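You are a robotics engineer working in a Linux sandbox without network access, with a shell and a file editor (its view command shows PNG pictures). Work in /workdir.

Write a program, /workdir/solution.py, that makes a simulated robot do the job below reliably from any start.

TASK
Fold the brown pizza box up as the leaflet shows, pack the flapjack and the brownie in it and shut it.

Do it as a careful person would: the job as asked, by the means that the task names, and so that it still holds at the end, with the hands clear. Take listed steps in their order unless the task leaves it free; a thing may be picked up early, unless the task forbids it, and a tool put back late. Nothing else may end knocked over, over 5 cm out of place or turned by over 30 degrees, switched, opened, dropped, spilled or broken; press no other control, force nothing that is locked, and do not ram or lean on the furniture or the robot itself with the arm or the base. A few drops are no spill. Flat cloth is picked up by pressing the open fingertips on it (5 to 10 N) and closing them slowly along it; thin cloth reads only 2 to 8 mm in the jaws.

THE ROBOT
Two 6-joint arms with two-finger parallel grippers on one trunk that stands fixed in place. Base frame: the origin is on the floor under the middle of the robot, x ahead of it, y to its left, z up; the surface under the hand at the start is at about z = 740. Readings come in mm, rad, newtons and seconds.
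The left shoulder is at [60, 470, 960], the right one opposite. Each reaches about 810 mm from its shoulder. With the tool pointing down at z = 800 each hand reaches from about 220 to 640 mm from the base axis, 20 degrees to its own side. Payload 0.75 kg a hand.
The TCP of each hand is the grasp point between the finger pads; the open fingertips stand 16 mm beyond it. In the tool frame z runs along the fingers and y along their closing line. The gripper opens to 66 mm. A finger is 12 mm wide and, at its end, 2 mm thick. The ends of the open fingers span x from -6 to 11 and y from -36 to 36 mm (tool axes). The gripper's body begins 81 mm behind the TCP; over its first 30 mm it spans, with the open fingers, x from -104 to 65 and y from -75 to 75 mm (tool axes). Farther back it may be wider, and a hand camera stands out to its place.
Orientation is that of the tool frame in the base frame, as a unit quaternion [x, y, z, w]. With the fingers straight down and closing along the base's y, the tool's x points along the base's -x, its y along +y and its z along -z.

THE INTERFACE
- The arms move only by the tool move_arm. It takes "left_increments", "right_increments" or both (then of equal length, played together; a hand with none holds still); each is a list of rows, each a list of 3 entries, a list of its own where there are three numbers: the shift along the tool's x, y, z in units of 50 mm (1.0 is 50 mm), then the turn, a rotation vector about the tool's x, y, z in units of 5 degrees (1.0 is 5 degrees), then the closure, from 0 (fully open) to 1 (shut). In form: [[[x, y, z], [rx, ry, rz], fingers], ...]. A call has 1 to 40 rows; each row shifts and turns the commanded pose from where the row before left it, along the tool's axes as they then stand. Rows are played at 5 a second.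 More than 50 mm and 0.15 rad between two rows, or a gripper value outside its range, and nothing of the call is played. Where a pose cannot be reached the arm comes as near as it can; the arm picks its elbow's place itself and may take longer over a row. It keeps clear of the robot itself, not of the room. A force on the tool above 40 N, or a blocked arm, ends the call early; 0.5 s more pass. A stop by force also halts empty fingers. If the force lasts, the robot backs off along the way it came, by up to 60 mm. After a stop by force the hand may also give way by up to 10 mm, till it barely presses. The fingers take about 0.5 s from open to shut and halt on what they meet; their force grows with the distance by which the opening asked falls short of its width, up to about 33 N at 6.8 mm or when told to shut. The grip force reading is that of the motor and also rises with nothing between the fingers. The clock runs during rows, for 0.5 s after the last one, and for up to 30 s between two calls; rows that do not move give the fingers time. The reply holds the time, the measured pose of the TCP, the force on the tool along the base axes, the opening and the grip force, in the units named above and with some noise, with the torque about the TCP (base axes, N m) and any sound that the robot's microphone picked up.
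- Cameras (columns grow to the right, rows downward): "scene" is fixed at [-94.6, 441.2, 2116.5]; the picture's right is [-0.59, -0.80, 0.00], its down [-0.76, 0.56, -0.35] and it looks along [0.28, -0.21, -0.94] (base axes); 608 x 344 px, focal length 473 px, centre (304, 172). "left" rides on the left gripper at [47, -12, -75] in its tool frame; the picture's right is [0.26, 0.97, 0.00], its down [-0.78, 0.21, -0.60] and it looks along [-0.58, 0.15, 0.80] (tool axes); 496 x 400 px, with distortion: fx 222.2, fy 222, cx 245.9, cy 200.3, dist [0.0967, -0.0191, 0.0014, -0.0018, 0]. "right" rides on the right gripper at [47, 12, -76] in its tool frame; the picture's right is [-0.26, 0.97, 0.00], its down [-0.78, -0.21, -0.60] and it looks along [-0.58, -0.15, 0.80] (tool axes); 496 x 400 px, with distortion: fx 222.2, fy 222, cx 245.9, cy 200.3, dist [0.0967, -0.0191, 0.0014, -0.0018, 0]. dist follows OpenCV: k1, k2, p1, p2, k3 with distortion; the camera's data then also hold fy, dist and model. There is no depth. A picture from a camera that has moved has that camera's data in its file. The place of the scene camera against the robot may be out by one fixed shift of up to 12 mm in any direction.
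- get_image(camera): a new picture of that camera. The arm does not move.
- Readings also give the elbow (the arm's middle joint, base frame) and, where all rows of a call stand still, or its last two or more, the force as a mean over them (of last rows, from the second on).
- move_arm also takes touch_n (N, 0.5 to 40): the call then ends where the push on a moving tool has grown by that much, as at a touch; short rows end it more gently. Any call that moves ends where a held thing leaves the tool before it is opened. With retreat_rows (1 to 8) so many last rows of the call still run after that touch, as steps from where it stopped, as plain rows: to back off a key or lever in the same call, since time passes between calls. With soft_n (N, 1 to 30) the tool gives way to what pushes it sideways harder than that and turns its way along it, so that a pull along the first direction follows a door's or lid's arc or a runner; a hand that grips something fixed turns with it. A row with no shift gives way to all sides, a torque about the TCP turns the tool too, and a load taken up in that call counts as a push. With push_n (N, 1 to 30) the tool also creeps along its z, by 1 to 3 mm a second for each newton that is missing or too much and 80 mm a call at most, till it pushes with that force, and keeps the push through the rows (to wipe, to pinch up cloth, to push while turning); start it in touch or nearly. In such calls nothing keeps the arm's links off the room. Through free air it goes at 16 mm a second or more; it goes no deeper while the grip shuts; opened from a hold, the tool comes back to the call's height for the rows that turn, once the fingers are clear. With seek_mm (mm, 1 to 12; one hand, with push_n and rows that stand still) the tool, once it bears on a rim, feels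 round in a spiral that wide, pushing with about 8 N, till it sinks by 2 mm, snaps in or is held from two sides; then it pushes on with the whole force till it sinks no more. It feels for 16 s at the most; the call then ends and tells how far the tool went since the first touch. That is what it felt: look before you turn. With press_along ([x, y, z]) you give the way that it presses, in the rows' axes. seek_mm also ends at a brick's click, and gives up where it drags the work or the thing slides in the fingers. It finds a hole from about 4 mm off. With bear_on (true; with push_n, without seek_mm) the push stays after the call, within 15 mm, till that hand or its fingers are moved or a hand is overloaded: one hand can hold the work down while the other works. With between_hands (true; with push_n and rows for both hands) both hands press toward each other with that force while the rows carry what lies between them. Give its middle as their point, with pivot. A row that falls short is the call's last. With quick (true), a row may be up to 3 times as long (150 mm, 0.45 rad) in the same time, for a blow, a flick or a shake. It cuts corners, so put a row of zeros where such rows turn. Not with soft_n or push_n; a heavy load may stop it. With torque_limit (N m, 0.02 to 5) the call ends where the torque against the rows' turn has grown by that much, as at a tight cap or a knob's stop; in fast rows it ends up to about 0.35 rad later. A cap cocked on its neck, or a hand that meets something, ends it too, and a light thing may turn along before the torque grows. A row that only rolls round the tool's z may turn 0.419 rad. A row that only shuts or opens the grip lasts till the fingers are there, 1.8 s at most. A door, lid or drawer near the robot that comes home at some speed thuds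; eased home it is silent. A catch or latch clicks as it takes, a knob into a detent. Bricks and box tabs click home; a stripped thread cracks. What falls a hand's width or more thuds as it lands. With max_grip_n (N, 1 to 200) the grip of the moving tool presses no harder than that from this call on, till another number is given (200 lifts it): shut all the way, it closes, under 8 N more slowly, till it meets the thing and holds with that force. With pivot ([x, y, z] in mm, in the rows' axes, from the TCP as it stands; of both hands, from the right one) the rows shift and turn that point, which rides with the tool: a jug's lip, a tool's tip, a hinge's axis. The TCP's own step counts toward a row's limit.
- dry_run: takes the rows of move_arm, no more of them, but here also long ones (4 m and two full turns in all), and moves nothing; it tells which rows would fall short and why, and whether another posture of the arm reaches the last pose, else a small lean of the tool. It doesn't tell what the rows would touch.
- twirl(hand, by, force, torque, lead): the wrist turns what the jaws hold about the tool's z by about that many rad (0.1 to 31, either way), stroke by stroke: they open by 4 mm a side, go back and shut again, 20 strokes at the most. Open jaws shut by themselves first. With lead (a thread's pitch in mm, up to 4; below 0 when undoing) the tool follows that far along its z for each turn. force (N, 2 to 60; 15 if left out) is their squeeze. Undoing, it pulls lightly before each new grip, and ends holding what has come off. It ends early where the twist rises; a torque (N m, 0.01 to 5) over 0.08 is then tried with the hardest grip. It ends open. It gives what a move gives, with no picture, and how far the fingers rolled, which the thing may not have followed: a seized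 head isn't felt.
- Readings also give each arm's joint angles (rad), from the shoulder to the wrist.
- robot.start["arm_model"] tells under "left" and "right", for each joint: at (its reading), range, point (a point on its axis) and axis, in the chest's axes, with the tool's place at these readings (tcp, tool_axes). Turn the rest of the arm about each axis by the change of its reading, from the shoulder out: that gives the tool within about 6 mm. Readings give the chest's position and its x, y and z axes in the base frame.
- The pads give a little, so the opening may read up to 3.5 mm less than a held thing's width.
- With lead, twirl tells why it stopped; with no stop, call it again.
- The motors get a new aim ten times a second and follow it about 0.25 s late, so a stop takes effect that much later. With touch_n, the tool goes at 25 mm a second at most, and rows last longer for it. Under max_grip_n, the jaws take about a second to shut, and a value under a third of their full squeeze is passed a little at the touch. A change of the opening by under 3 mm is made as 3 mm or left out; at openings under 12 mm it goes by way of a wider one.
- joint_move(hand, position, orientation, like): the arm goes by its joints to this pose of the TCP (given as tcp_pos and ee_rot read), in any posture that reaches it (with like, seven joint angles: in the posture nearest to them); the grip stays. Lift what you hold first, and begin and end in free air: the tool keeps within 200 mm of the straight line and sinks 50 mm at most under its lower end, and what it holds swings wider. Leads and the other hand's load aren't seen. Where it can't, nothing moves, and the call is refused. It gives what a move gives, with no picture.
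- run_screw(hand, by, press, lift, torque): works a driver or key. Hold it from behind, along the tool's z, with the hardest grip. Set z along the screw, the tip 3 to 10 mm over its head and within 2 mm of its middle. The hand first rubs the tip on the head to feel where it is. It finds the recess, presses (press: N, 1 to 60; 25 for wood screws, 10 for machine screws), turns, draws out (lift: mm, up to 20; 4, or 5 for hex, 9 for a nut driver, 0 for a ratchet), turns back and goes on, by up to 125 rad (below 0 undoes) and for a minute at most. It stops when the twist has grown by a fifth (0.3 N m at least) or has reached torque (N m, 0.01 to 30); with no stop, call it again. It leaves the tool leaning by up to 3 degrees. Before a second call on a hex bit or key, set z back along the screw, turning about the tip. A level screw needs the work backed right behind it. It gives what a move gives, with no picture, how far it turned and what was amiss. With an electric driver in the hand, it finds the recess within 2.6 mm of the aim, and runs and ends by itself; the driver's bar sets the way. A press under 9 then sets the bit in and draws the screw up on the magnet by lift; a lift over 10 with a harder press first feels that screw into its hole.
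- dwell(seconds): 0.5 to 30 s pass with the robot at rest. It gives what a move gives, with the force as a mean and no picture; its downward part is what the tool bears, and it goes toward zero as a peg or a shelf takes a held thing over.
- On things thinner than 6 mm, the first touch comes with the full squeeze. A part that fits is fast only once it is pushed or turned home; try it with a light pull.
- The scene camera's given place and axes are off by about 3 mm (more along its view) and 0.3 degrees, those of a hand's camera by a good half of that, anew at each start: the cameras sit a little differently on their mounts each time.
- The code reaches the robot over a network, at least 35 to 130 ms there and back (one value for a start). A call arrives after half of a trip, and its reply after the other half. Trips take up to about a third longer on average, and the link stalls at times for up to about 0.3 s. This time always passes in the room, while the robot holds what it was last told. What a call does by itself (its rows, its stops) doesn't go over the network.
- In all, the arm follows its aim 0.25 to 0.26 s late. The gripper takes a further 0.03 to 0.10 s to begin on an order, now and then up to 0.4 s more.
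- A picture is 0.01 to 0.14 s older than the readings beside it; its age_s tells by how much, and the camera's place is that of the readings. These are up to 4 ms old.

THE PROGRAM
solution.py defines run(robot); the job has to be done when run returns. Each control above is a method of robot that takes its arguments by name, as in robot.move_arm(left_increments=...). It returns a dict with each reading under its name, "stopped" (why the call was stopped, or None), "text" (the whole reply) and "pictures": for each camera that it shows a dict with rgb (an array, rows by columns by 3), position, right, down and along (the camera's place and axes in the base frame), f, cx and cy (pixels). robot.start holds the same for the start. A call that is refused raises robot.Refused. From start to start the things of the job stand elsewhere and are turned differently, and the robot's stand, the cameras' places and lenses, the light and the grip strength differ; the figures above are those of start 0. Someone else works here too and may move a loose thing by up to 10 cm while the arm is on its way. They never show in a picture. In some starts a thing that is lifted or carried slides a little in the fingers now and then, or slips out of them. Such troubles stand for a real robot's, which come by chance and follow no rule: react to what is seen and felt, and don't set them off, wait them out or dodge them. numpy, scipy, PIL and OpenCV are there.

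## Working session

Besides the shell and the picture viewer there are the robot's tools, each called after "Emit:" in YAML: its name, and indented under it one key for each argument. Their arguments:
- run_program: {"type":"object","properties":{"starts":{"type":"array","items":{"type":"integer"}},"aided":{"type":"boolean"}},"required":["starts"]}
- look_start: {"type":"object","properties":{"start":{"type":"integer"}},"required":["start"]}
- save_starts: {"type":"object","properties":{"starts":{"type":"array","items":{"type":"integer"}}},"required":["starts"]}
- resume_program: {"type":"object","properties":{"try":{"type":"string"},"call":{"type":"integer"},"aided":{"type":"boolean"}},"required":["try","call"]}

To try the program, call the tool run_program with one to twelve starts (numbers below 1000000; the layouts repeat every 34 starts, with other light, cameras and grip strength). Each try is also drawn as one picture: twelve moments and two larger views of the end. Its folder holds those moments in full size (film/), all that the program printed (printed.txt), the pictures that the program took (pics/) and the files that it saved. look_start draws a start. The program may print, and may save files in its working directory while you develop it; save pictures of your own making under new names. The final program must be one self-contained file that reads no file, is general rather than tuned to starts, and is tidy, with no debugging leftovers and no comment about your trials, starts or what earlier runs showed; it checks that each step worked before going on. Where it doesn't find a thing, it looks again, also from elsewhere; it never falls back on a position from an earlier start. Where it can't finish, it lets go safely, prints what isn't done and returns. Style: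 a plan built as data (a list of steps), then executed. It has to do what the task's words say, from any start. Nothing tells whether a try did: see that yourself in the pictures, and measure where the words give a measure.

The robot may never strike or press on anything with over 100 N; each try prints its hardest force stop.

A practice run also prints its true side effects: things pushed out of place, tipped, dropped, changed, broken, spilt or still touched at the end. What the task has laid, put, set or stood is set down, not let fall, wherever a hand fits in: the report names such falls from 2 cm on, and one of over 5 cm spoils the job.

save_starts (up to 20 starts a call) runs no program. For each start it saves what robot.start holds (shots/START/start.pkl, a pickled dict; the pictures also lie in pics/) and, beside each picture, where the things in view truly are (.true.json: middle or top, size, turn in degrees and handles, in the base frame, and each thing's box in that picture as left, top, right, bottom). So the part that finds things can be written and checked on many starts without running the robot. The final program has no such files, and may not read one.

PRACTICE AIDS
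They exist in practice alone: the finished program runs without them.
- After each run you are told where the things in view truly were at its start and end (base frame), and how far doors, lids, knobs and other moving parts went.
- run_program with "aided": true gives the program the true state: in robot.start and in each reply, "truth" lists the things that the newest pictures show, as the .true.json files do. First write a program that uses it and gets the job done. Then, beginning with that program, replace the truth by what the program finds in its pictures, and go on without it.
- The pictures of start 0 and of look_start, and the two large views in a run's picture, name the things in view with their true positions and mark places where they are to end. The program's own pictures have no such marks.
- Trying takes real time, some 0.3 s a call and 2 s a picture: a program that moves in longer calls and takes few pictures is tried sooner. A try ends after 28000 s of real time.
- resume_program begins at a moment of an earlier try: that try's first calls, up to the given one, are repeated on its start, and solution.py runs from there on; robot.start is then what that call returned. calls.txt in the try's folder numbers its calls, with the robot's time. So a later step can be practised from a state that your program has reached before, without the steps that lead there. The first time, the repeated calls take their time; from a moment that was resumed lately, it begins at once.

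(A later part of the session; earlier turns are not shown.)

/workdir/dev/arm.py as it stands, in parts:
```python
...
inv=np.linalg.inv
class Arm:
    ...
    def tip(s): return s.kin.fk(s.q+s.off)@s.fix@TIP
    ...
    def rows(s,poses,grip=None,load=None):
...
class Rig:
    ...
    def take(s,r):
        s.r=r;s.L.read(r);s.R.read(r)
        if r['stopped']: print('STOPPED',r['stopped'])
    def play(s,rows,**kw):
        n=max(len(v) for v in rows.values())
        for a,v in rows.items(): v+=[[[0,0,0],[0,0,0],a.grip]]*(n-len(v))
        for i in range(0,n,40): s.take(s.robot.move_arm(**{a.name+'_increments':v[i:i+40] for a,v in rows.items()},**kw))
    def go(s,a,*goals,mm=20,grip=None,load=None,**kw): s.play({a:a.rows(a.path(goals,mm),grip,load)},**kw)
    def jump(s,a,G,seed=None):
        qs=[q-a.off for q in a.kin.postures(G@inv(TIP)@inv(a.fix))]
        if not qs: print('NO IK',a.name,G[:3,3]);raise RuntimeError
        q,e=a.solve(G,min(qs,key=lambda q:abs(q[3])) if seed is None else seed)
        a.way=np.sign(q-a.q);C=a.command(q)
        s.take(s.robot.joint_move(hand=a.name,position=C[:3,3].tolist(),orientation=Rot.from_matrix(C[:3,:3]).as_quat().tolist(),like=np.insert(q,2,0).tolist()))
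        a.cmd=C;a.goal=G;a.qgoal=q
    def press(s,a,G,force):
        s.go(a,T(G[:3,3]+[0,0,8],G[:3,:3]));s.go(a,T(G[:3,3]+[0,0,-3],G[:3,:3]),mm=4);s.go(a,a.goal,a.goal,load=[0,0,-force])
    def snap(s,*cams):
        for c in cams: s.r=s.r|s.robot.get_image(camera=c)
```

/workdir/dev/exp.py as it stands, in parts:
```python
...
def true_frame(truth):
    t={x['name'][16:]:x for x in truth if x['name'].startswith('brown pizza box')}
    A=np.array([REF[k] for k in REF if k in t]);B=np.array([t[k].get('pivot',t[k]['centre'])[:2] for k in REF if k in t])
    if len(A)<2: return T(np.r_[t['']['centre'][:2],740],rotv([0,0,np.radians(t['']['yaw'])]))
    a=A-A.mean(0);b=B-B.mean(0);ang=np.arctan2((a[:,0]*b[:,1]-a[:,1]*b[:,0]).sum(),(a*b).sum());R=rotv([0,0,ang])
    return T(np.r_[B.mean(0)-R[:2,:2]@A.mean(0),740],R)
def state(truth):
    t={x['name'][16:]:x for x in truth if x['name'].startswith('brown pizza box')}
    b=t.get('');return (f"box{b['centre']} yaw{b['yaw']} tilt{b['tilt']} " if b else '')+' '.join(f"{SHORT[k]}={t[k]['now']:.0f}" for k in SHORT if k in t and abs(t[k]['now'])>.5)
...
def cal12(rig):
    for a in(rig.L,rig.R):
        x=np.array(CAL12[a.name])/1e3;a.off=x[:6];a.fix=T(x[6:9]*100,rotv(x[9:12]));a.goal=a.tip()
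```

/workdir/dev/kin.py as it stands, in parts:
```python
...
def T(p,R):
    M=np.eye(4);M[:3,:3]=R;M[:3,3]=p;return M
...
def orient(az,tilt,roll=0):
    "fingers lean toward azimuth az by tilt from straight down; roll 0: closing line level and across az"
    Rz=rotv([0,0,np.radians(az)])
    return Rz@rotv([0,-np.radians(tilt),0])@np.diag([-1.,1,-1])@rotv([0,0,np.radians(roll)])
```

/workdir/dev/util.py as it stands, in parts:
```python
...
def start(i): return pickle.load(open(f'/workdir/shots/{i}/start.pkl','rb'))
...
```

Emit:
run_program:
  starts: [12]
  aided: true

```text
start 12: the program ran to its end; ended at 52 s after 44 calls; force stops 0; side effects: bake box is still touched; picture: runs/009_start12/film.png
truly, at the start (base frame, mm): brown pizza box middle [330.0, 9.0, 741.0], turned 0.0 degrees; flapjack middle [257.0, -355.0, 748.0], turned -143.0 degrees; brown pizza box inside top [330.0, 11.0, 743.0], turned 0.0 degrees; brownie middle [443.0, -264.0, 748.0], turned -76.0 degrees; brown pizza box back wall middle [329.0, 129.0, 741.0], turned to -0.0 degrees (shut 90.0, open 0.0); brown pizza box right side middle [445.0, 10.0, 741.0], turned to -0.0 degrees (shut 90.0, open 0.0); brown pizza box right back ear middle [444.0, 127.0, 741.0], turned to 0.0 degrees (shut 90.0, open 0.0); brown pizza box left side middle [214.0, 9.0, 741.0], turned to 0.0 degrees (shut 90.0, open 0.0); brown pizza box left back ear middle [214.0, 126.0, 741.0], turned to 0.0 degrees (shut 90.0, open 0.0); brown pizza box front wall middle [330.0, -111.0, 741.0], turned to -0.0 degrees (shut 90.0, open 0.0); brown pizza box lid middle [329.0, 244.0, 741.0], turned to 0.0 degrees (shut 90.0, open 0.0); brown pizza box right front ear middle [445.0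, -108.0, 741.0], turned to -0.0 degrees (shut 90.0, open 0.0); brown pizza box wall top middle [330.0, -143.0, 741.0], turned to -0.0 degrees (shut 90.0, open 0.0); brown pizza box right lid wing middle [433.0, 248.0, 741.0], turned to 0.0 degrees (shut 90.0, open 0.0); brown pizza box left front ear middle [215.0, -109.0, 741.0], turned to -0.0 degrees (shut 90.0, open 0.0); brown pizza box left lid wing middle [224.0, 248.0, 741.0], turned to 0.0 degrees (shut 90.0, open 0.0)
truly, at the end (base frame, mm): brown pizza box middle [359.0, 20.0, 741.0], turned 2.0 degrees; flapjack middle [257.0, -355.0, 748.0], turned -143.0 degrees; brown pizza box inside top [359.0, 22.0, 743.0], turned 2.0 degrees; brownie middle [443.0, -264.0, 748.0], turned -76.0 degrees; brown pizza box back wall middle [355.0, 140.0, 741.0], turned to 0.0 degrees (shut 90.0, open 0.0); brown pizza box right side middle [474.0, 24.0, 742.0], turned to 0.0 degrees (shut 90.0, open 0.0); brown pizza box left side middle [243.0, 17.0, 742.0], turned to 0.0 degrees (shut 90.0, open 0.0); brown pizza box inner wall middle [364.0, -163.0, 742.0], turned to -0.0 degrees (shut 90.0, open 0.0); brown pizza box wall top middle [363.0, -132.0, 742.0], turned to -0.0 degrees (shut 90.0, open 0.0); brown pizza box front wall middle [362.0, -100.0, 742.0], turned to 0.0 degrees (shut 90.0, open 0.0); brown pizza box right back ear middle [470.0, 141.0, 742.0], turned to 0.0 degrees (shut 90.0, open 0.0); brown pizza box left back ear middle [240.0, 134.0, 742.0], turned to 0.0 degrees (shut 90.0, open 0.0); brown pizza box right front ear middle [477.0, -94.0, 742.0], turned to 0.0 degrees (shut 90.0, open 0.0); brown pizza box left front ear middle [247.0, -101.0, 742.0], turned to 0.0 degrees (shut 90.0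, open 0.0); brown pizza box lid middle [352.0, 255.0, 741.0], turned to -0.0 degrees (shut 90.0, open 0.0); brown pizza box right lid wing middle [456.0, 262.0, 742.0], turned to 0.0 degrees (shut 90.0, open 0.0)
truly, parts that move: brown pizza box back wall turns from 90 (shut) to 0 (open) degrees: -0 at the start, -0 to -0 on the way, 0 at the end; brown pizza box right side turns from 90 (shut) to 0 (open) degrees: -0 at the start, -0 to -0 on the way, 0 at the end; brown pizza box right back ear turns from 90 (shut) to 0 (open) degrees: 0 at the start, 0 to 0 on the way, 0 at the end; brown pizza box left side turns from 90 (shut) to 0 (open) degrees: 0 at the start, 0 to 0 on the way, 0 at the end; brown pizza box left back ear turns from 90 (shut) to 0 (open) degrees: 0 at the start, 0 to 0 on the way, 0 at the end; brown pizza box front wall turns from 90 (shut) to 0 (open) degrees: -0 at the start, -0 to -0 on the way, 0 at the end; brown pizza box lid turns from 90 (shut) to 0 (open) degrees: 0 at the start, 0 to 0 on the way, -0 at the end; brown pizza box right front ear turns from 90 (shut) to 0 (open) degrees: -0 at the start, -0 to -0 on the way, 0 at the end
L [32.8 33.3  6.1] F [2.5 0.  6.3] box[360.0, 20.0, 741.0] yaw2.0 tilt0 
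R [   1.2 -221.2    9.4] F [-1.1  0.  -0.4] box[359.0, 20.0, 741.0] yaw2.0 tilt0 
R [   0.1 -220.8    3.3] F [-1.3 -0.6  1.5] box[359.0, 20.0, 741.0] yaw2.0 tilt0 
R [   0.7 -220.5    0.1] F [-1.8 -1.4  1.8] box[359.0, 20.0, 741.0] yaw2.0 tilt0 
R [   1.5 -215.4    0.7] F [-0.4 -1.2  0.8] box[359.0, 20.0, 741.0] yaw2.0 tilt0 
R [   0.8 -211.4    0.6] F [-0.9 -2.3 -0.4] box[359.0, 20.0, 741.0] yaw2.0 tilt0 
R [   2.6 -210.4    0.8] F [-1.3 -2.8  0.9] box[359.0, 20.0, 741.0] yaw2.0 tilt0 
R [   2.3 -210.2    0.9] F [-0.6 -4.5  0.2] box[359.0, 20.0, 741.0] yaw2.0 tilt0 
R1 [   1.2 -204.8    5.7] F [-0.4  0.1 -1.6] box[359.0, 20.0, 741.0] yaw2.0 tilt0 
R2 [   1.  -203.2    8.2] F [-0.7 -0.1 -1.2] box[359.0, 20.0, 741.0] yaw2.0 tilt0 
R4 [   1.  -202.3   11.7] F [-0.2 -0.5 -0.8] box[359.0, 20.0, 741.0] yaw2.0 tilt0 
R6 [   1.2 -202.1   16.1] F [-0.5 -0.1 -0.8] box[359.0, 20.0, 741.0] yaw2.0 tilt0 
R9 [   1.  -201.8   21.8] F [ 1.2 -0.1 -2.1] box[359.0, 20.0, 741.0] yaw2.0 tilt0 
R12 [  -0.3 -200.6   27.4] F [-0.1  0.2 -1.2] box[359.0, 20.0, 741.0] yaw2.0 tilt0 
R16 [  -0.8 -198.9   35.4] F [-0.2 -0.3 -1.4] box[359.0, 20.0, 741.0] yaw2.0 tilt0 
R20 [  -0.8 -196.4   41.5] F [-1.1 -0.7 -1.3] box[359.0, 20.0, 741.0] yaw2.0 tilt0 
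R25 [  -1.6 -194.2   51.6] F [ 0.   1.2 -2. ] box[359.0, 20.0, 741.0] yaw2.0 tilt0 
R30 [  -1.5 -189.8   59.2] F [ 0.5 -0.3 -1.8] box[359.0, 20.0, 741.0] yaw2.0 tilt0 
R35 [  -1.5 -184.5   68.6] F [-0.3  0.1 -2.1] box[359.0, 20.0, 741.0] yaw2.0 tilt0 
R40 [  -2.5 -179.2   75.1] F [-0.3  0.6 -1.7] box[359.0, 20.0, 741.0] yaw2.0 tilt0 
R45 [  -1.3 -173.6   81.7] F [ 0.3 -0.4 -1.1] box[359.0, 20.0, 741.0] yaw2.0 tilt0 
R50 [  -2.1 -165.3   88.6] F [ 0.3 -0.7 -1.2] box[359.0, 20.0, 741.0] yaw2.0 tilt0 
R [  -0.4 -250.3   88.2] F [ 2.4  1.8 -1.1] box[359.0, 20.0, 741.0] yaw2.0 tilt0 
R [  -0.8 -250.8   88.5] F [ 0.4  0.2 -0.8] box[359.0, 20.0, 741.0] yaw2.0 tilt0 
R [  -1.  -250.9   88.8] F [ 0.4  1.1 -1.1] box[359.0, 20.0, 741.0] yaw2.0 tilt0 
R [  -1.2 -251.1   89. ] F [-0.3  0.4 -0.9] box[359.0, 20.0, 741.0] yaw2.0 tilt0
```

```bash
cd /workdir; cat > /tmp/e.py <<'E'
def run(robot):
    g=Rig(robot);L,R=g.L,g.R;cal12(g)
    B=true_frame(robot.start['truth'])
    def P(u,v,z,az,tilt,roll=0,y=0): return B@T([u,v,z],orient(az,tilt,roll))@T([0,-y,0],np.eye(3))
    def at(a,y=0): return (inv(B)@a.tip()@T([0,y,0],np.eye(3)))[:3,3]
    log=open('log.txt','w')
    def show(tag,a,y=0): print(tag,at(a,y).round(1),'F',a.force,state(g.r['truth']),file=log,flush=True)
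    g.jump(R,P(30,-260,200,60,20))
    g.jump(L,P(0,20,60,-70,30));g.go(L,P(0,20,20,-70,30),grip=1)
    g.press(L,P(0,20,5,-70,30),6)
    g.go(L,P(20,70,3,-70,30),mm=8,load=[1,4,-5]);g.go(L,L.tip(),load=[0,0,0]);g.go(L,T(L.goal[:3,3]-[0,0,3],L.goal[:3,:3]),load=[0,0,-18]);show('L',L)
    g.snap('scene');roll=90
    g.jump(R,P(0,-230,60,90,25,roll,0))
    for tilt,f,zz in((25,12,-1),(8,12,-1),(45,12,-1),(55,12,-2)):
        B=true_frame(g.r['truth']);y=34*np.sign(-orient(90,25,roll)[2,1]);print('== tilt',tilt,f,file=log)
        g.go(R,P(0,-222,30,90,tilt,roll,y))
        for z in(4,0): g.go(R,P(0,-220,z,90,tilt,roll,y),mm=8)
        show('down',R,y)
        g.go(R,P(0,-211,0,90,tilt,roll,y),mm=3);show('edge',R,y)
        g.go(R,R.goal,R.goal,load=[0,f,zz]);show('push',R,y)
        g.snap('right')
        r0=-91.5-at(R,y)[1]
        for z in [0.5,1.5,3,5,8,14,22]:
            t=np.arcsin(z/r0);g.go(R,P(0,-91.5-r0*np.cos(t),z,90,tilt,roll,y),mm=4,load=[0,f*np.cos(t),-f*np.sin(t)]);show(f'z{z}',R,y)
        g.snap('right','scene')
        g.go(R,P(0,-240,30,90,tilt,roll,y),load=[0,0,0]);show('off',R,y)
E
cat dev/kin.py dev/arm.py dev/exp.py /tmp/e.py > solution.py
```

```text
(no output)
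```

Emit:
run_program:
  starts: [12]
  aided: true

```text
start 12: the program ran to its end; ended at 65 s after 75 calls; force stops 0; side effects: bake box is still touched; picture: runs/010_start12/film.png
truly, at the start (base frame, mm): brown pizza box middle [330.0, 9.0, 741.0], turned 0.0 degrees; flapjack middle [257.0, -355.0, 748.0], turned -143.0 degrees; brown pizza box inside top [330.0, 11.0, 743.0], turned 0.0 degrees; brownie middle [443.0, -264.0, 748.0], turned -76.0 degrees; brown pizza box back wall middle [329.0, 129.0, 741.0], turned to -0.0 degrees (shut 90.0, open 0.0); brown pizza box right side middle [445.0, 10.0, 741.0], turned to -0.0 degrees (shut 90.0, open 0.0); brown pizza box right back ear middle [444.0, 127.0, 741.0], turned to 0.0 degrees (shut 90.0, open 0.0); brown pizza box left side middle [214.0, 9.0, 741.0], turned to 0.0 degrees (shut 90.0, open 0.0); brown pizza box left back ear middle [214.0, 126.0, 741.0], turned to 0.0 degrees (shut 90.0, open 0.0); brown pizza box front wall middle [330.0, -111.0, 741.0], turned to -0.0 degrees (shut 90.0, open 0.0); brown pizza box lid middle [329.0, 244.0, 741.0], turned to 0.0 degrees (shut 90.0, open 0.0); brown pizza box right front ear middle [445.0, -108.0, 741.0], turned to -0.0 degrees (shut 90.0, open 0.0); brown pizza box wall top middle [330.0, -143.0, 741.0], turned to -0.0 degrees (shut 90.0, open 0.0); brown pizza box right lid wing middle [433.0, 248.0, 741.0], turned to 0.0 degrees (shut 90.0, open 0.0); brown pizza box left front ear middle [215.0, -109.0, 741.0], turned to -0.0 degrees (shut 90.0, open 0.0); brown pizza box left lid wing middle [224.0, 248.0, 741.0], turned to 0.0 degrees (shut 90.0, open 0.0)
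truly, at the end (base frame, mm): brown pizza box middle [346.0, 48.0, 741.0], turned 1.0 degrees; flapjack middle [257.0, -355.0, 748.0], turned -143.0 degrees; brown pizza box inside top [345.0, 50.0, 743.0], turned 1.0 degrees; brownie middle [443.0, -264.0, 748.0], turned -76.0 degrees; brown pizza box inner wall middle [350.0, -136.0, 742.0], turned to 0.7 degrees (shut 90.0, open 0.0); brown pizza box back wall middle [343.0, 168.0, 741.0], turned to 0.0 degrees (shut 90.0, open 0.0); brown pizza box wall top middle [349.0, -104.0, 742.0], turned to 0.5 degrees (shut 90.0, open 0.0); brown pizza box right side middle [461.0, 51.0, 742.0], turned to 0.0 degrees (shut 90.0, open 0.0); brown pizza box left side middle [230.0, 45.0, 742.0], turned to 0.0 degrees (shut 90.0, open 0.0); brown pizza box front wall middle [348.0, -72.0, 742.0], turned to 0.0 degrees (shut 90.0, open 0.0); brown pizza box right back ear middle [458.0, 168.0, 742.0], turned to 0.0 degrees (shut 90.0, open 0.0); brown pizza box left back ear middle [228.0, 163.0, 742.0], turned to 0.0 degrees (shut 90.0, open 0.0); brown pizza box right front ear middle [463.0, -67.0, 742.0], turned to 0.0 degrees (shut 90.0, open 0.0); brown pizza box left front ear middle [233.0, -72.0, 742.0], turned to 0.0 degrees (shut 90.0, open 0.0); brown pizza box lid middle [340.0, 283.0, 741.0], turned to -0.0 degrees (shut 90.0, open 0.0); brown pizza box right lid wing middle [444.0, 289.0, 742.0], turned to 0.0 degrees (shut 90.0, open 0.0)
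truly, parts that move: brown pizza box back wall turns from 90 (shut) to 0 (open) degrees: -0 at the start, -0 to -0 on the way, 0 at the end; brown pizza box right side turns from 90 (shut) to 0 (open) degrees: -0 at the start, -0 to -0 on the way, 0 at the end; brown pizza box right back ear turns from 90 (shut) to 0 (open) degrees: 0 at the start, 0 to 0 on the way, 0 at the end; brown pizza box left side turns from 90 (shut) to 0 (open) degrees: 0 at the start, 0 to 0 on the way, 0 at the end; brown pizza box left back ear turns from 90 (shut) to 0 (open) degrees: 0 at the start, 0 to 0 on the way, 0 at the end; brown pizza box front wall turns from 90 (shut) to 0 (open) degrees: -0 at the start, -0 to 5.9 on the way, 0 at the end; brown pizza box lid turns from 90 (shut) to 0 (open) degrees: 0 at the start, 0 to 0 on the way, -0 at the end; brown pizza box right front ear turns from 90 (shut) to 0 (open) degrees: -0 at the start, -0 to -0 on the way, 0 at the end
```

```bash
cd /workdir; cat $(ls -d runs/* | tail -1)/log.txt
```

```text
L [14.7 66.8  6.4] F [-1.1  2.6 22.4] box[345.0, 48.0, 741.0] yaw1.0 tilt0 
== tilt 25 12
down [   1.5 -219.2    0.5] F [-0.9 -1.6  1. ] box[345.0, 48.0, 741.0] yaw1.0 tilt0 
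edge [   1.7 -212.9   -0. ] F [-2.2 -3.2  4. ] box[345.0, 47.0, 741.0] yaw1.0 tilt0 
push [   1.4 -210.1    0.5] F [ -2.8 -11.9   1. ] box[345.0, 47.0, 741.0] yaw1.0 tilt0 
z0.5 [   1.5 -210.1    0.5] F [ -2.  -10.7   0. ] box[345.0, 48.0, 741.0] yaw1.0 tilt0 
z1.5 [   1.7 -210.3    1.2] F [-1.5 -7.4 -1.8] box[345.0, 48.0, 741.0] yaw1.0 tilt0 
z3 [   1.6 -210.1    2.2] F [ -2.  -11.3  -0.8] box[345.0, 48.0, 741.0] yaw1.0 tilt0 FW=1
z5 [   2.1 -209.7    3.1] F [ -0.7 -10.4  -2.7] box[345.0, 48.0, 741.0] yaw1.0 tilt0 FW=1
z8 [   2.3 -210.     5.9] F [ -0.9 -10.4  -1.1] box[345.0, 48.0, 741.0] yaw1.0 tilt0 FW=1 IW=1 WT=1
z14 [   2.  -204.6   16. ] F [ 0.  -0.3 -1.1] box[345.0, 48.0, 741.0] yaw1.0 tilt0 IW=1 WT=1
z22 [  -2.2 -195.2   25.1] F [-0.6  0.  -1.9] box[345.0, 48.0, 741.0] yaw1.0 tilt0 IW=1 WT=1
off [  -1.5 -239.    29. ] F [ 1.3  1.5 -1.2] box[345.0, 48.0, 741.0] yaw1.0 tilt0 IW=1 WT=1
== tilt 8 12
down [   1.9 -218.6    1.2] F [-2.2 -1.1  1.3] box[345.0, 48.0, 741.0] yaw1.0 tilt0 IW=1 WT=1
edge [   0.1 -211.4   -0.4] F [-0.7 -1.9  0.7] box[345.0, 48.0, 741.0] yaw1.0 tilt0 IW=1 WT=1
push [   0.5 -210.     0.4] F [ -4.9 -10.6   0.6] box[345.0, 48.0, 741.0] yaw1.0 tilt0 IW=1 WT=1
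z0.5 [   0.6 -209.9    0.1] F [ -3.9 -13.3   0.6] box[345.0, 48.0, 741.0] yaw1.0 tilt0 IW=1 WT=1
z1.5 [   0.8 -209.8    1.2] F [ -3.5 -11.   -0.7] box[345.0, 48.0, 741.0] yaw1.0 tilt0 FW=1 IW=1 WT=1
z3 [   1.  -209.8    1.5] F [ -3.3 -10.5  -1.9] box[345.0, 48.0, 741.0] yaw1.0 tilt0 FW=1 IW=1 WT=1
z5 [   1.3 -209.9    2.9] F [-2.1 -9.7 -1. ] box[345.0, 48.0, 741.0] yaw1.0 tilt0 FW=2 IW=1 WT=1
z8 [   1.3 -209.5    5.3] F [ -2.3 -10.4  -1.4] box[345.0, 48.0, 741.0] yaw1.0 tilt0 FW=3 IW=1 WT=1
z14 [   1.8 -208.9   12.8] F [-1.4 -9.2 -1.2] box[345.0, 48.0, 741.0] yaw1.0 tilt0 FW=3 IW=4 WT=4
z22 [   2.  -207.4   19.7] F [-2.1 -8.4 -1. ] box[345.0, 48.0, 741.0] yaw1.0 tilt0 FW=4 IW=6 WT=6
off [   1.1 -240.6   29.3] F [ 1.2  1.8 -0.6] box[345.0, 48.0, 741.0] yaw1.0 tilt0 
== tilt 45 12
down [  -0.  -220.7    0.7] F [-1.9 -2.2  2. ] box[345.0, 48.0, 741.0] yaw1.0 tilt0 
edge [   3.9 -216.1    0.5] F [-3.7 -6.6  8.6] box[345.0, 48.0, 741.0] yaw1.0 tilt0 
push [   3.  -210.3    0.8] F [-0.7 -9.1  0.2] box[345.0, 48.0, 741.0] yaw1.0 tilt0 
z0.5 [   3.1 -210.4    1. ] F [-1.3 -9.2  0.6] box[345.0, 48.0, 741.0] yaw1.0 tilt0 
z1.5 [   3.5 -210.4    1.1] F [-0.3 -8.2 -2.3] box[345.0, 48.0, 741.0] yaw1.0 tilt0 
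z3 [   3.9 -210.5    3.2] F [ 1.  -9.6 -2.4] box[345.0, 48.0, 741.0] yaw1.0 tilt0 FW=1
z5 [   4.5 -210.4    5. ] F [ 0.7 -8.  -2.4] box[345.0, 48.0, 741.0] yaw1.0 tilt0 FW=1 IW=1 WT=1
z8 [   4.4 -210.     8.5] F [ 0.9 -6.3 -0.7] box[345.0, 48.0, 741.0] yaw1.0 tilt0 FW=1 IW=2 WT=2
z14 [   4.3 -209.3   15. ] F [ 3.4 -5.5 -1.9] box[345.0, 48.0, 741.0] yaw1.0 tilt0 FW=3 IW=3 WT=3
z22 [   4.3 -207.8   23.8] F [ 3.1 -3.9 -1.6] box[345.0, 48.0, 741.0] yaw1.0 tilt0 FW=6 IW=5 WT=5
off [  -1.5 -239.5   28.7] F [ 1.6  2.1 -1.2] box[345.0, 48.0, 741.0] yaw1.0 tilt0 
== tilt 55 12
down [  -0.9 -219.4    0.7] F [-1.7 -2.8  4. ] box[345.0, 48.0, 741.0] yaw1.0 tilt0 
edge [   2.9 -215.3    0.5] F [-1.6 -5.3  5.9] box[345.0, 48.0, 741.0] yaw1.0 tilt0 
push [   2.9 -211.2    0.7] F [-1.  -6.7  2.6] box[345.0, 48.0, 741.0] yaw1.0 tilt0 
z0.5 [   2.8 -211.1    0.7] F [-0.5 -7.7  1.4] box[345.0, 48.0, 741.0] yaw1.0 tilt0 
z1.5 [   2.7 -210.9    1.7] F [ 1.2 -5.9 -2.6] box[345.0, 48.0, 741.0] yaw1.0 tilt0 
z3 [   2.8 -210.8    2.8] F [ 1.8 -6.3 -2.8] box[345.0, 48.0, 741.0] yaw1.0 tilt0 FW=1
z5 [   2.7 -210.9    5.1] F [ 3.1 -5.2 -1.3] box[345.0, 48.0, 741.0] yaw1.0 tilt0 FW=1 WT=1
z8 [   2.9 -210.5    7.5] F [ 2.6 -5.1 -2.6] box[345.0, 48.0, 741.0] yaw1.0 tilt0 FW=1 IW=1 WT=1
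z14 [   2.6 -210.1   13.3] F [ 1.8 -4.  -2. ] box[346.0, 48.0, 741.0] yaw1.0 tilt0 FW=3 IW=3 WT=3
z22 [   2.8 -208.6   22.5] F [ 3.  -3.5 -2.1] box[346.0, 48.0, 741.0] yaw1.0 tilt0 FW=6 IW=4 WT=4
off [  -0.2 -240.2   30.8] F [ 0.3  1.3 -2.3] box[346.0, 48.0, 741.0] yaw1.0 tilt0 IW=1
```

```bash
cd /workdir
cat > /tmp/e.py <<'E'
def run(robot):
    g=Rig(robot);L,R=g.L,g.R;cal12(g)
    B=true_frame(robot.start['truth'])
    def P(u,v,z,az,tilt,roll=0,y=0): return B@T([u,v,z],orient(az,tilt,roll))@T([0,-y,0],np.eye(3))
    def at(a,y=0): return (inv(B)@a.tip()@T([0,y,0],np.eye(3)))[:3,3]
    log=open('log.txt','w')
    def show(tag,a,y=0): print(tag,at(a,y).round(1),'F',a.force,state(g.r['truth']),g.r['stopped'] or '',file=log,flush=True)
    g.jump(R,P(30,-260,200,60,20))
    g.jump(L,P(20,60,60,-70,40));g.go(L,P(20,60,20,-70,40),grip=1)
    g.press(L,P(20,60,6,-70,40),6)
    g.go(L,P(100,110,4,-70,40),mm=8,load=[3,2,-5]);g.go(L,L.tip(),load=[0,0,0]);g.go(L,T(L.goal[:3,3]-[0,0,3],L.goal[:3,:3]),load=[0,0,-18]);show('L',L)
    g.snap('scene');roll=90;tilt=8;f=10;v=-55
    B=true_frame(g.r['truth']);y=34*np.sign(-orient(0,25,roll)[2,1])
    def A(th,r,tilt=8): t=np.radians(th);return P(-86.5-r*np.cos(t),v,r*np.sin(t)+.3,0,tilt,roll,y)
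    def ld(th,f): t=np.radians(th);return B[:3,:3]@[f*np.cos(t),0,-f*np.sin(t)]
    g.jump(R,P(-155,v,80,0,8,roll,y));g.snap('right')
    for z in(4,0): g.go(R,P(-153,v,z,0,tilt,roll,y),mm=12)
    show('down',R,y)
    g.go(R,A(0,57),mm=3);show('edge',R,y)
    g.go(R,R.goal,R.goal,load=ld(0,f));show('push',R,y)
    r0=-86.5-at(R,y)[0]
    for th in (3,6,10,15,20,25,30,35,40,45,50):
        g.go(R,A(th,r0),load=ld(th,f));show(f'th{th}',R,y)
    g.snap('right','scene')
    g.go(R,A(50,70),load=[0,0,0]);show('off',R,y)
    g.take(robot.dwell(seconds=5));show('rest',R,y)
    g.go(R,A(20,75),A(0,70));g.snap('right')
    g.go(R,A(2,55),A(20,40),mm=5);show('under',R,y)
    for top in(70,90,105,120,135,150):
        for th in np.arange(top-40,top+1,10):
            g.go(R,A(th,45),mm=10)
            if th>top-15: show(f'th{th}',R,y)
        g.snap('right')
        g.go(R,*[A(th,45) for th in np.arange(top-10,max(top-71,19),-10)],mm=10);show('rest',R,y)
        g.take(robot.dwell(seconds=8));show('rest8',R,y)
    g.snap('right','scene')
E
cat dev/kin.py dev/arm.py dev/exp.py /tmp/e.py > solution.py
```

```text
(no output)
```

Emit:
run_program:
  starts: [12]
  aided: true

```text
start 12: the program ran to its end; ended at 130 s after 84 calls; force stops 0; side effects: bake box is still touched; picture: runs/011_start12/film.png
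truly, at the start (base frame, mm): brown pizza box middle [330.0, 9.0, 741.0], turned 0.0 degrees; flapjack middle [257.0, -355.0, 748.0], turned -143.0 degrees; brown pizza box inside top [330.0, 11.0, 743.0], turned 0.0 degrees; brownie middle [443.0, -264.0, 748.0], turned -76.0 degrees; brown pizza box back wall middle [329.0, 129.0, 741.0], turned to -0.0 degrees (shut 90.0, open 0.0); brown pizza box right side middle [445.0, 10.0, 741.0], turned to -0.0 degrees (shut 90.0, open 0.0); brown pizza box right back ear middle [444.0, 127.0, 741.0], turned to 0.0 degrees (shut 90.0, open 0.0); brown pizza box left side middle [214.0, 9.0, 741.0], turned to 0.0 degrees (shut 90.0, open 0.0); brown pizza box left back ear middle [214.0, 126.0, 741.0], turned to 0.0 degrees (shut 90.0, open 0.0); brown pizza box front wall middle [330.0, -111.0, 741.0], turned to -0.0 degrees (shut 90.0, open 0.0); brown pizza box lid middle [329.0, 244.0, 741.0], turned to 0.0 degrees (shut 90.0, open 0.0); brown pizza box right front ear middle [445.0, -108.0, 741.0], turned to -0.0 degrees (shut 90.0, open 0.0); brown pizza box wall top middle [330.0, -143.0, 741.0], turned to -0.0 degrees (shut 90.0, open 0.0); brown pizza box right lid wing middle [433.0, 248.0, 741.0], turned to 0.0 degrees (shut 90.0, open 0.0); brown pizza box left front ear middle [215.0, -109.0, 741.0], turned to -0.0 degrees (shut 90.0, open 0.0); brown pizza box left lid wing middle [224.0, 248.0, 741.0], turned to 0.0 degrees (shut 90.0, open 0.0)
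truly, at the end (base frame, mm): brown pizza box middle [399.0, 37.0, 741.0], turned 1.0 degrees; flapjack middle [257.0, -355.0, 748.0], turned -143.0 degrees; brown pizza box inside top [399.0, 39.0, 743.0], turned 1.0 degrees; brownie middle [443.0, -264.0, 748.0], turned -76.0 degrees; brown pizza box back wall middle [396.0, 158.0, 741.0], turned to 0.0 degrees (shut 90.0, open 0.0); brown pizza box left side middle [284.0, 35.0, 742.0], turned to 0.9 degrees (shut 90.0, open 0.0); brown pizza box left front ear middle [287.0, -83.0, 742.0], turned to 0.0 degrees (shut 90.0, open 0.0); brown pizza box right back ear middle [511.0, 158.0, 742.0], turned to 0.0 degrees (shut 90.0, open 0.0); brown pizza box front wall middle [402.0, -83.0, 742.0], turned to 0.0 degrees (shut 90.0, open 0.0); brown pizza box right side middle [514.0, 40.0, 742.0], turned to 0.0 degrees (shut 90.0, open 0.0); brown pizza box wall top middle [402.0, -115.0, 742.0], turned to -0.0 degrees (shut 90.0, open 0.0); brown pizza box left back ear middle [281.0, 152.0, 742.0], turned to 0.0 degrees (shut 90.0, open 0.0); brown pizza box inner wall middle [403.0, -146.0, 742.0], turned to -0.0 degrees (shut 90.0, open 0.0); brown pizza box lid middle [394.0, 273.0, 742.0], turned to -0.0 degrees (shut 90.0, open 0.0); brown pizza box right lid wing middle [498.0, 279.0, 742.0], turned to 0.0 degrees (shut 90.0, open 0.0); brown pizza box right front ear middle [517.0, -78.0, 742.0], turned to 0.0 degrees (shut 90.0, open 0.0)
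truly, parts that move: brown pizza box back wall turns from 90 (shut) to 0 (open) degrees: -0 at the start, -0 to -0 on the way, 0 at the end; brown pizza box right side turns from 90 (shut) to 0 (open) degrees: -0 at the start, -0 to -0 on the way, 0 at the end; brown pizza box right back ear turns from 90 (shut) to 0 (open) degrees: 0 at the start, 0 to 0 on the way, 0 at the end; brown pizza box left side turns from 90 (shut) to 0 (open) degrees: 0 at the start, 0 to 0.9 on the way, 0.9 at the end; brown pizza box left back ear turns from 90 (shut) to 0 (open) degrees: 0 at the start, 0 to 0 on the way, 0 at the end; brown pizza box front wall turns from 90 (shut) to 0 (open) degrees: -0 at the start, -0 to -0 on the way, 0 at the end; brown pizza box lid turns from 90 (shut) to 0 (open) degrees: 0 at the start, 0 to 0 on the way, -0 at the end; brown pizza box right front ear turns from 90 (shut) to 0 (open) degrees: -0 at the start, -0 to -0 on the way, 0 at the end
```

```bash
cd /workdir; cat $(ls -d runs/* | tail -1)/log.txt
```

```text
L [ 97.2 101.4   5. ] F [-4.7  4.6 27. ] box[397.0, 40.0, 741.0] yaw1.0 tilt0  
down [-153.1  -56.9   -0.4] F [-0.6 -2.8  5.4] box[397.0, 39.0, 741.0] yaw1.0 tilt0  
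edge [-143.7  -53.5    0.3] F [-2.  -2.2  0.4] box[397.0, 39.0, 741.0] yaw1.0 tilt0  
push [-143.1  -53.8    0.4] F [-6.7 -3.8  0.3] box[398.0, 39.0, 741.0] yaw1.0 tilt0  
th3 [-132.2  -55.7    6.2] F [ 0.3 -0.3 -1.1] box[398.0, 39.0, 741.0] yaw1.0 tilt0 LS=1 
th6 [-120.3  -58.6   10.8] F [ 1.2  1.  -1.6] box[398.0, 39.0, 741.0] yaw1.0 tilt0 LS=1 
th10 [-120.1  -57.9   14.1] F [ 0.8  2.  -1.1] box[398.0, 39.0, 741.0] yaw1.0 tilt0 LS=1 
th15 [-121.1  -60.7   16.3] F [ 0.8  0.1 -2.2] box[398.0, 39.0, 741.0] yaw1.0 tilt0 LS=1 
th20 [-121.8  -60.6   19. ] F [ 0.4 -0.3 -2. ] box[398.0, 39.0, 741.0] yaw1.0 tilt0 LS=1 
th25 [-121.6  -60.4   22.2] F [-0.2 -0.5 -1.3] box[398.0, 39.0, 741.0] yaw1.0 tilt0 LS=1 
th30 [-120.6  -60.7   25.2] F [ 0.8 -0.1 -1.3] box[398.0, 39.0, 741.0] yaw1.0 tilt0 LS=1 
th35 [-118.8  -60.    28.9] F [-1.1  0.5 -1.9] box[398.0, 39.0, 741.0] yaw1.0 tilt0 LS=1 
th40 [-117.4  -60.6   31.8] F [-0.3 -0.2 -1.8] box[398.0, 39.0, 741.0] yaw1.0 tilt0 LS=1 
th45 [-116.1  -61.6   33.8] F [-0.1  0.  -1.3] box[398.0, 39.0, 741.0] yaw1.0 tilt0 LS=1 
th50 [-114.6  -63.3   36.3] F [ 0.1  0.2 -2.7] box[398.0, 39.0, 741.0] yaw1.0 tilt0 LS=1 
off [-132.7  -53.9   54. ] F [ 1.5  3.2 -1.3] box[399.0, 39.0, 741.0] yaw1.0 tilt0 LS=1 
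rest [-133.2  -54.6   54.3] F [ 1.9  2.2 -0.5] box[399.0, 39.0, 741.0] yaw1.0 tilt0 LS=1 
under [-123.4  -54.6   14.7] F [-0.9 -1.5 -0.2] box[399.0, 38.0, 741.0] yaw1.0 tilt0 LS=1 
th60 [-108.5  -53.2   39.6] F [-0.8 -0.5 -0.2] box[399.0, 38.0, 741.0] yaw1.0 tilt0 LS=1 
th70 [-101.5  -53.5   42.4] F [-0.6 -2.7 -0.3] box[399.0, 38.0, 741.0] yaw1.0 tilt0 LS=1 
rest [-128.4  -55.4   16.3] F [0.2 0.4 1.9] box[399.0, 38.0, 741.0] yaw1.0 tilt0 LS=1 
rest8 [-129.6  -56.6   14.6] F [-0.8  0.4  0.1] box[399.0, 38.0, 741.0] yaw1.0 tilt0 LS=1 
th80 [-92.5 -54.6  44.5] F [-1.4 -3.2  0.3] box[399.0, 38.0, 741.0] yaw1.0 tilt0 LS=1 
th90 [-84.3 -54.4  44.5] F [-1.6 -2.7  0.2] box[399.0, 38.0, 741.0] yaw1.0 tilt0 LS=1 
rest [-127.2  -55.    15.8] F [0.5 0.6 0.4] box[399.0, 38.0, 741.0] yaw1.0 tilt0 LS=1 
rest8 [-128.6  -56.6   13.7] F [0.2 0.1 0.6] box[399.0, 38.0, 741.0] yaw1.0 tilt0 LS=1 
th95 [-81.4 -52.9  46.7] F [-1.2 -3.4  0.4] box[399.0, 38.0, 741.0] yaw1.0 tilt0 LS=1 
th105 [-74.  -53.8  45.8] F [-1.2 -3.2  1.3] box[399.0, 38.0, 741.0] yaw1.0 tilt0 LS=1 
rest [-123.4  -54.9   28. ] F [0.  0.2 0.2] box[399.0, 38.0, 741.0] yaw1.0 tilt0 LS=1 
rest8 [-124.4  -55.8   25.6] F [ 1.1 -0.2  0.6] box[399.0, 38.0, 741.0] yaw1.0 tilt0 LS=1 
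th110 [-71.1 -54.8  43.6] F [-1.  -2.4  1.5] box[399.0, 38.0, 741.0] yaw1.0 tilt0 LS=1 
th120 [-64.  -53.9  41. ] F [-1.8 -2.7 -0.1] box[399.0, 38.0, 741.0] yaw1.0 tilt0 LS=1 
rest [-115.4  -53.8   34.2] F [ 2.4  2.6 -0.8] box[399.0, 38.0, 741.0] yaw1.0 tilt0 LS=1 
rest8 [-115.9  -54.3   35.2] F [ 0.5  2.5 -0.3] box[399.0, 38.0, 741.0] yaw1.0 tilt0 LS=1 
th125 [-59.4 -55.   37. ] F [-1.5 -3.5 -0.4] box[399.0, 38.0, 741.0] yaw1.0 tilt0 LS=1 
th135 [-53.3 -54.5  32.6] F [-2.  -3.2  0.1] box[399.0, 38.0, 741.0] yaw1.0 tilt0 LS=1 
rest [-106.2  -55.1   41.2] F [ 1.9  2.2 -1.7] box[399.0, 38.0, 741.0] yaw1.0 tilt0 LS=1 
rest8 [-106.6  -55.    42. ] F [ 0.3  2.9 -0.8] box[399.0, 38.0, 741.0] yaw1.0 tilt0 LS=1 
th140 [-52.3 -52.9  31. ] F [-2.8 -3.   0.7] box[399.0, 38.0, 741.0] yaw1.0 tilt0 LS=1 
th150 [-46.8 -52.7  24.5] F [-3.  -3.1  0.4] box[399.0, 37.0, 741.0] yaw1.0 tilt0 LS=1 
rest [-94.6 -54.9  45.3] F [ 2.   3.1 -0.6] box[399.0, 37.0, 741.0] yaw1.0 tilt0 LS=1 
rest8 [-95.2 -55.3  46.4] F [ 1.5  1.7 -1.2] box[399.0, 37.0, 741.0] yaw1.0 tilt0 LS=1 
```

```bash
cd /workdir; cat > /tmp/e.py <<'E'
def aim(az,tilt,push):
    "fingers toward az by tilt; tool +y as near to the push azimuth as can be"
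    d=orient(az,tilt)[:,2];n=np.array([np.cos(np.radians(push)),np.sin(np.radians(push)),0]);h=np.cross([0,0,1],n)
    y=np.cross(h,d);y*=np.sign(y@n)/np.linalg.norm(y);return np.array([np.cross(y,d),y,d]).T
def run(robot):
    g=Rig(robot);L,R=g.L,g.R;cal12(g)
    B=true_frame(robot.start['truth'])
    def P(u,v,z,az,tilt,roll=0,y=0): return B@T([u,v,z],orient(az,tilt,roll))@T([0,-y,0],np.eye(3))
    log=open('log.txt','w');pt=np.zeros(3)
    def at(a): return (inv(B)@a.tip()@T(pt,np.eye(3)))[:3,3]
    def show(tag,a): print(tag,at(a).round(1),'F',a.force,state(g.r['truth'])[-22:],g.r['stopped'] or '',file=log,flush=True)
    g.jump(R,P(30,-260,200,60,20))
    g.jump(L,P(20,60,60,-70,40));g.go(L,P(20,60,20,-70,40),grip=1)
    g.press(L,P(20,60,6,-70,40),6)
    g.go(L,P(110,110,4,-70,40),mm=8,load=[3,2,-5]);g.go(L,L.tip(),load=[0,0,0]);g.go(L,T(L.goal[:3,3]-[0,0,3],L.goal[:3,:3]),load=[-3,0,-16]);show('L',L)
    g.snap('scene');v=-40;first=True
    for az,tilt,f,n in((0,8,12,8),(0,8,12,2),(0,1,12,4),(75,35,12,4),(75,35,7,4),(50,45,12,4),(50,45,7,4),(88,35,10,4)):
        B=true_frame(g.r['truth']);O=aim(az,tilt,0);pt=np.array([0 if az==0 else -5*np.sign(O[2,0]),-34,0]);print('==',az,tilt,f,n,file=log)
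        def A(th,r,dz=0): t=np.radians(th);return B@T([-86.5-r*np.cos(t),v,r*np.sin(t)+dz],O)@T(-pt,np.eye(3))
        def ld(th,f): t=np.radians(th);return B[:3,:3]@[f*np.cos(t),0,-f*np.sin(t)]
        if first: g.jump(R,A(0,70,60));first=False
        g.go(R,A(0,70,25));g.go(R,A(0,66,4),mm=12);g.go(R,A(0,66,0));show('down',R)
        g.go(R,A(0,57,0),mm=3);F=f
        for k in range(3):
            g.go(R,R.goal,R.goal,load=ld(0,F)+[0,0,-1]);e=f+R.force[0]
            if abs(e)<1.5: break
            F+=e
        show(f'push{F:.0f}',R)
        if n==8 or az==50: g.snap('right')
        r0=-86.5-at(R)[0]
        for a,b in((0,6),(6,12)):
            g.play({R:sum([R.rows([A(th,r0)],load=ld(th,F)) for th in np.linspace(a,b,n//2+1)[1:]],[])});show(f'th{b}',R)
        g.go(R,A(12,75),load=[0,0,0]);show('off',R)
E
cat dev/kin.py dev/arm.py dev/exp.py /tmp/e.py > solution.py
```

```text
(no output)
```

Emit:
run_program:
  starts: [12]
  aided: true

```text
start 12: the program ran to its end; ended at 95 s after 88 calls; force stops 0; side effects: bake box is still touched; picture: runs/012_start12/film.png
truly, at the start (base frame, mm): brown pizza box middle [330.0, 9.0, 741.0], turned 0.0 degrees; flapjack middle [257.0, -355.0, 748.0], turned -143.0 degrees; brown pizza box inside top [330.0, 11.0, 743.0], turned 0.0 degrees; brownie middle [443.0, -264.0, 748.0], turned -76.0 degrees; brown pizza box back wall middle [329.0, 129.0, 741.0], turned to -0.0 degrees (shut 90.0, open 0.0); brown pizza box right side middle [445.0, 10.0, 741.0], turned to -0.0 degrees (shut 90.0, open 0.0); brown pizza box right back ear middle [444.0, 127.0, 741.0], turned to 0.0 degrees (shut 90.0, open 0.0); brown pizza box left side middle [214.0, 9.0, 741.0], turned to 0.0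 degrees (shut 90.0, open 0.0); brown pizza box left back ear middle [214.0, 126.0, 741.0], turned to 0.0 degrees (shut 90.0, open 0.0); brown pizza box front wall middle [330.0, -111.0, 741.0], turned to -0.0 degrees (shut 90.0, open 0.0); brown pizza box lid middle [329.0, 244.0, 741.0], turned to 0.0 degrees (shut 90.0, open 0.0); brown pizza box right front ear middle [445.0, -108.0, 741.0], turned to -0.0 degrees (shut 90.0, open 0.0); brown pizza box wall top middle [330.0, -143.0, 741.0], turned to -0.0 degrees (shut 90.0, open 0.0); brown pizza box right lid wing middle [433.0, 248.0, 741.0], turned to 0.0 degrees (shut 90.0, open 0.0); brown pizza box left front ear middle [215.0, -109.0, 741.0], turned to -0.0 degrees (shut 90.0, open 0.0); brown pizza box left lid wing middle [224.0, 248.0, 741.0], turned to 0.0 degrees (shut 90.0, open 0.0)
truly, at the end (base frame, mm): brown pizza box middle [420.0, 36.0, 741.0], turned 8.0 degrees; flapjack middle [257.0, -355.0, 748.0], turned -143.0 degrees; brown pizza box inside top [419.0, 38.0, 743.0], turned 8.0 degrees; brownie middle [443.0, -264.0, 748.0], turned -76.0 degrees; brown pizza box back wall middle [403.0, 155.0, 742.0], turned to 0.0 degrees (shut 90.0, open 0.0); brown pizza box left front ear middle [322.0, -97.0, 742.0], turned to 0.0 degrees (shut 90.0, open 0.0); brown pizza box left side middle [306.0, 20.0, 742.0], turned to 0.4 degrees (shut 90.0, open 0.0); brown pizza box right back ear middle [517.0, 169.0, 742.0], turned to 0.0 degrees (shut 90.0, open 0.0); brown pizza box right side middle [534.0, 52.0, 742.0], turned to 0.1 degrees (shut 90.0, open 0.0); brown pizza box front wall middle [437.0, -83.0, 742.0], turned to 0.1 degrees (shut 90.0, open 0.0); brown pizza box wall top middle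 [441.0, -115.0, 742.0], turned to 0.0 degrees (shut 90.0, open 0.0); brown pizza box left back ear middle [289.0, 136.0, 742.0], turned to 0.0 degrees (shut 90.0, open 0.0); brown pizza box lid middle [387.0, 269.0, 742.0], turned to -0.0 degrees (shut 90.0, open 0.0); brown pizza box inner wall middle [446.0, -146.0, 742.0], turned to -0.0 degrees (shut 90.0, open 0.0); brown pizza box right lid wing middle [489.0, 287.0, 742.0], turned to 0.0 degrees (shut 90.0, open 0.0); brown pizza box right front ear middle [550.0, -64.0, 742.0], turned to 0.8 degrees (shut 90.0, open 0.0)
truly, parts that move: brown pizza box back wall turns from 90 (shut) to 0 (open) degrees: -0 at the start, -0 to -0 on the way, 0 at the end; brown pizza box right side turns from 90 (shut) to 0 (open) degrees: -0 at the start, -0 to 0.1 on the way, 0.1 at the end; brown pizza box right back ear turns from 90 (shut) to 0 (open) degrees: 0 at the start, 0 to 0 on the way, 0 at the end; brown pizza box left side turns from 90 (shut) to 0 (open) degrees: 0 at the start, 0 to 6.9 on the way, 0.4 at the end; brown pizza box left back ear turns from 90 (shut) to 0 (open) degrees: 0 at the start, 0 to 0 on the way, 0 at the end; brown pizza box front wall turns from 90 (shut) to 0 (open) degrees: -0 at the start, -0 to 0.1 on the way, 0.1 at the end; brown pizza box lid turns from 90 (shut) to 0 (open) degrees: 0 at the start, 0 to 0 on the way, -0 at the end; brown pizza box right front ear turns from 90 (shut) to 0 (open) degrees: -0 at the start, -0 to 1.2 on the way, 0.8 at the end
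UNREACHABLE right [290.6   -8.47 780.34] 83.8
UNREACHABLE right [290.13  -8.6  785.66] 128.2
UNREACHABLE right [292.12  -8.44 775.16] 119.3
UNREACHABLE right [294.11  -8.27 764.66] 111.5
UNREACHABLE right [294.11  -8.27 760.66] 109.4
UNREACHABLE right [296.35  -8.08 760.66] 107.7
UNREACHABLE right [298.6   -7.89 760.66] 106.1
UNREACHABLE right [300.84  -7.7  760.66] 104.5
UNREACHABLE right [303.08  -7.51 760.66] 102.8
UNREACHABLE right [303.08  -7.51 760.66] 102.8
UNREACHABLE right [303.08  -7.51 760.66] 102.8
UNREACHABLE right [303.08  -7.51 760.66] 102.8
UNREACHABLE right [303.08  -7.51 760.66] 102.8
UNREACHABLE right [303.08  -7.51 760.66] 102.8
UNREACHABLE right [303.08  -7.51 760.66] 102.8
UNREACHABLE right [301.57  -7.63 763.73] 105.6
UNREACHABLE right [301.81  -7.61 766.79] 107.1
UNREACHABLE right [302.21  -7.58 769.83] 108.6
UNREACHABLE right [302.76  -7.53 772.85] 110.0
UNREACHABLE right [286.78  -8.89 776.26] 123.8
UNREACHABLE right [296.38 -17.24 785.66] 76.0
UNREACHABLE right [298.37 -16.96 775.16] 69.4
UNREACHABLE right [300.35 -16.69 764.66] 63.9
UNREACHABLE right [300.35 -16.69 760.66] 62.7
UNREACHABLE right [303.32 -16.28 760.66] 60.0
UNREACHABLE right [306.29 -15.86 760.66] 57.3
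UNREACHABLE right [309.26 -15.45 760.66] 54.5
UNREACHABLE right [309.26 -15.45 760.66] 54.5
UNREACHABLE right [309.26 -15.45 760.66] 54.5
UNREACHABLE right [309.26 -15.45 760.66] 54.5
UNREACHABLE right [309.26 -15.45 760.66] 54.5
UNREACHABLE right [309.26 -15.45 760.66] 54.5
UNREACHABLE right [309.26 -15.45 760.66] 54.5
UNREACHABLE right [308.76 -15.52 763.68] 55.7
UNREACHABLE right [309.   -15.49 766.68] 56.3
UNREACHABLE right [309.39 -15.43 769.67] 56.7
UNREACHABLE right [309.93 -15.36 772.63] 57.1
UNREACHABLE right [293.06 -17.7  776.26] 74.9
UNREACHABLE right [294.7  -17.49 775.  ] 10.1
```

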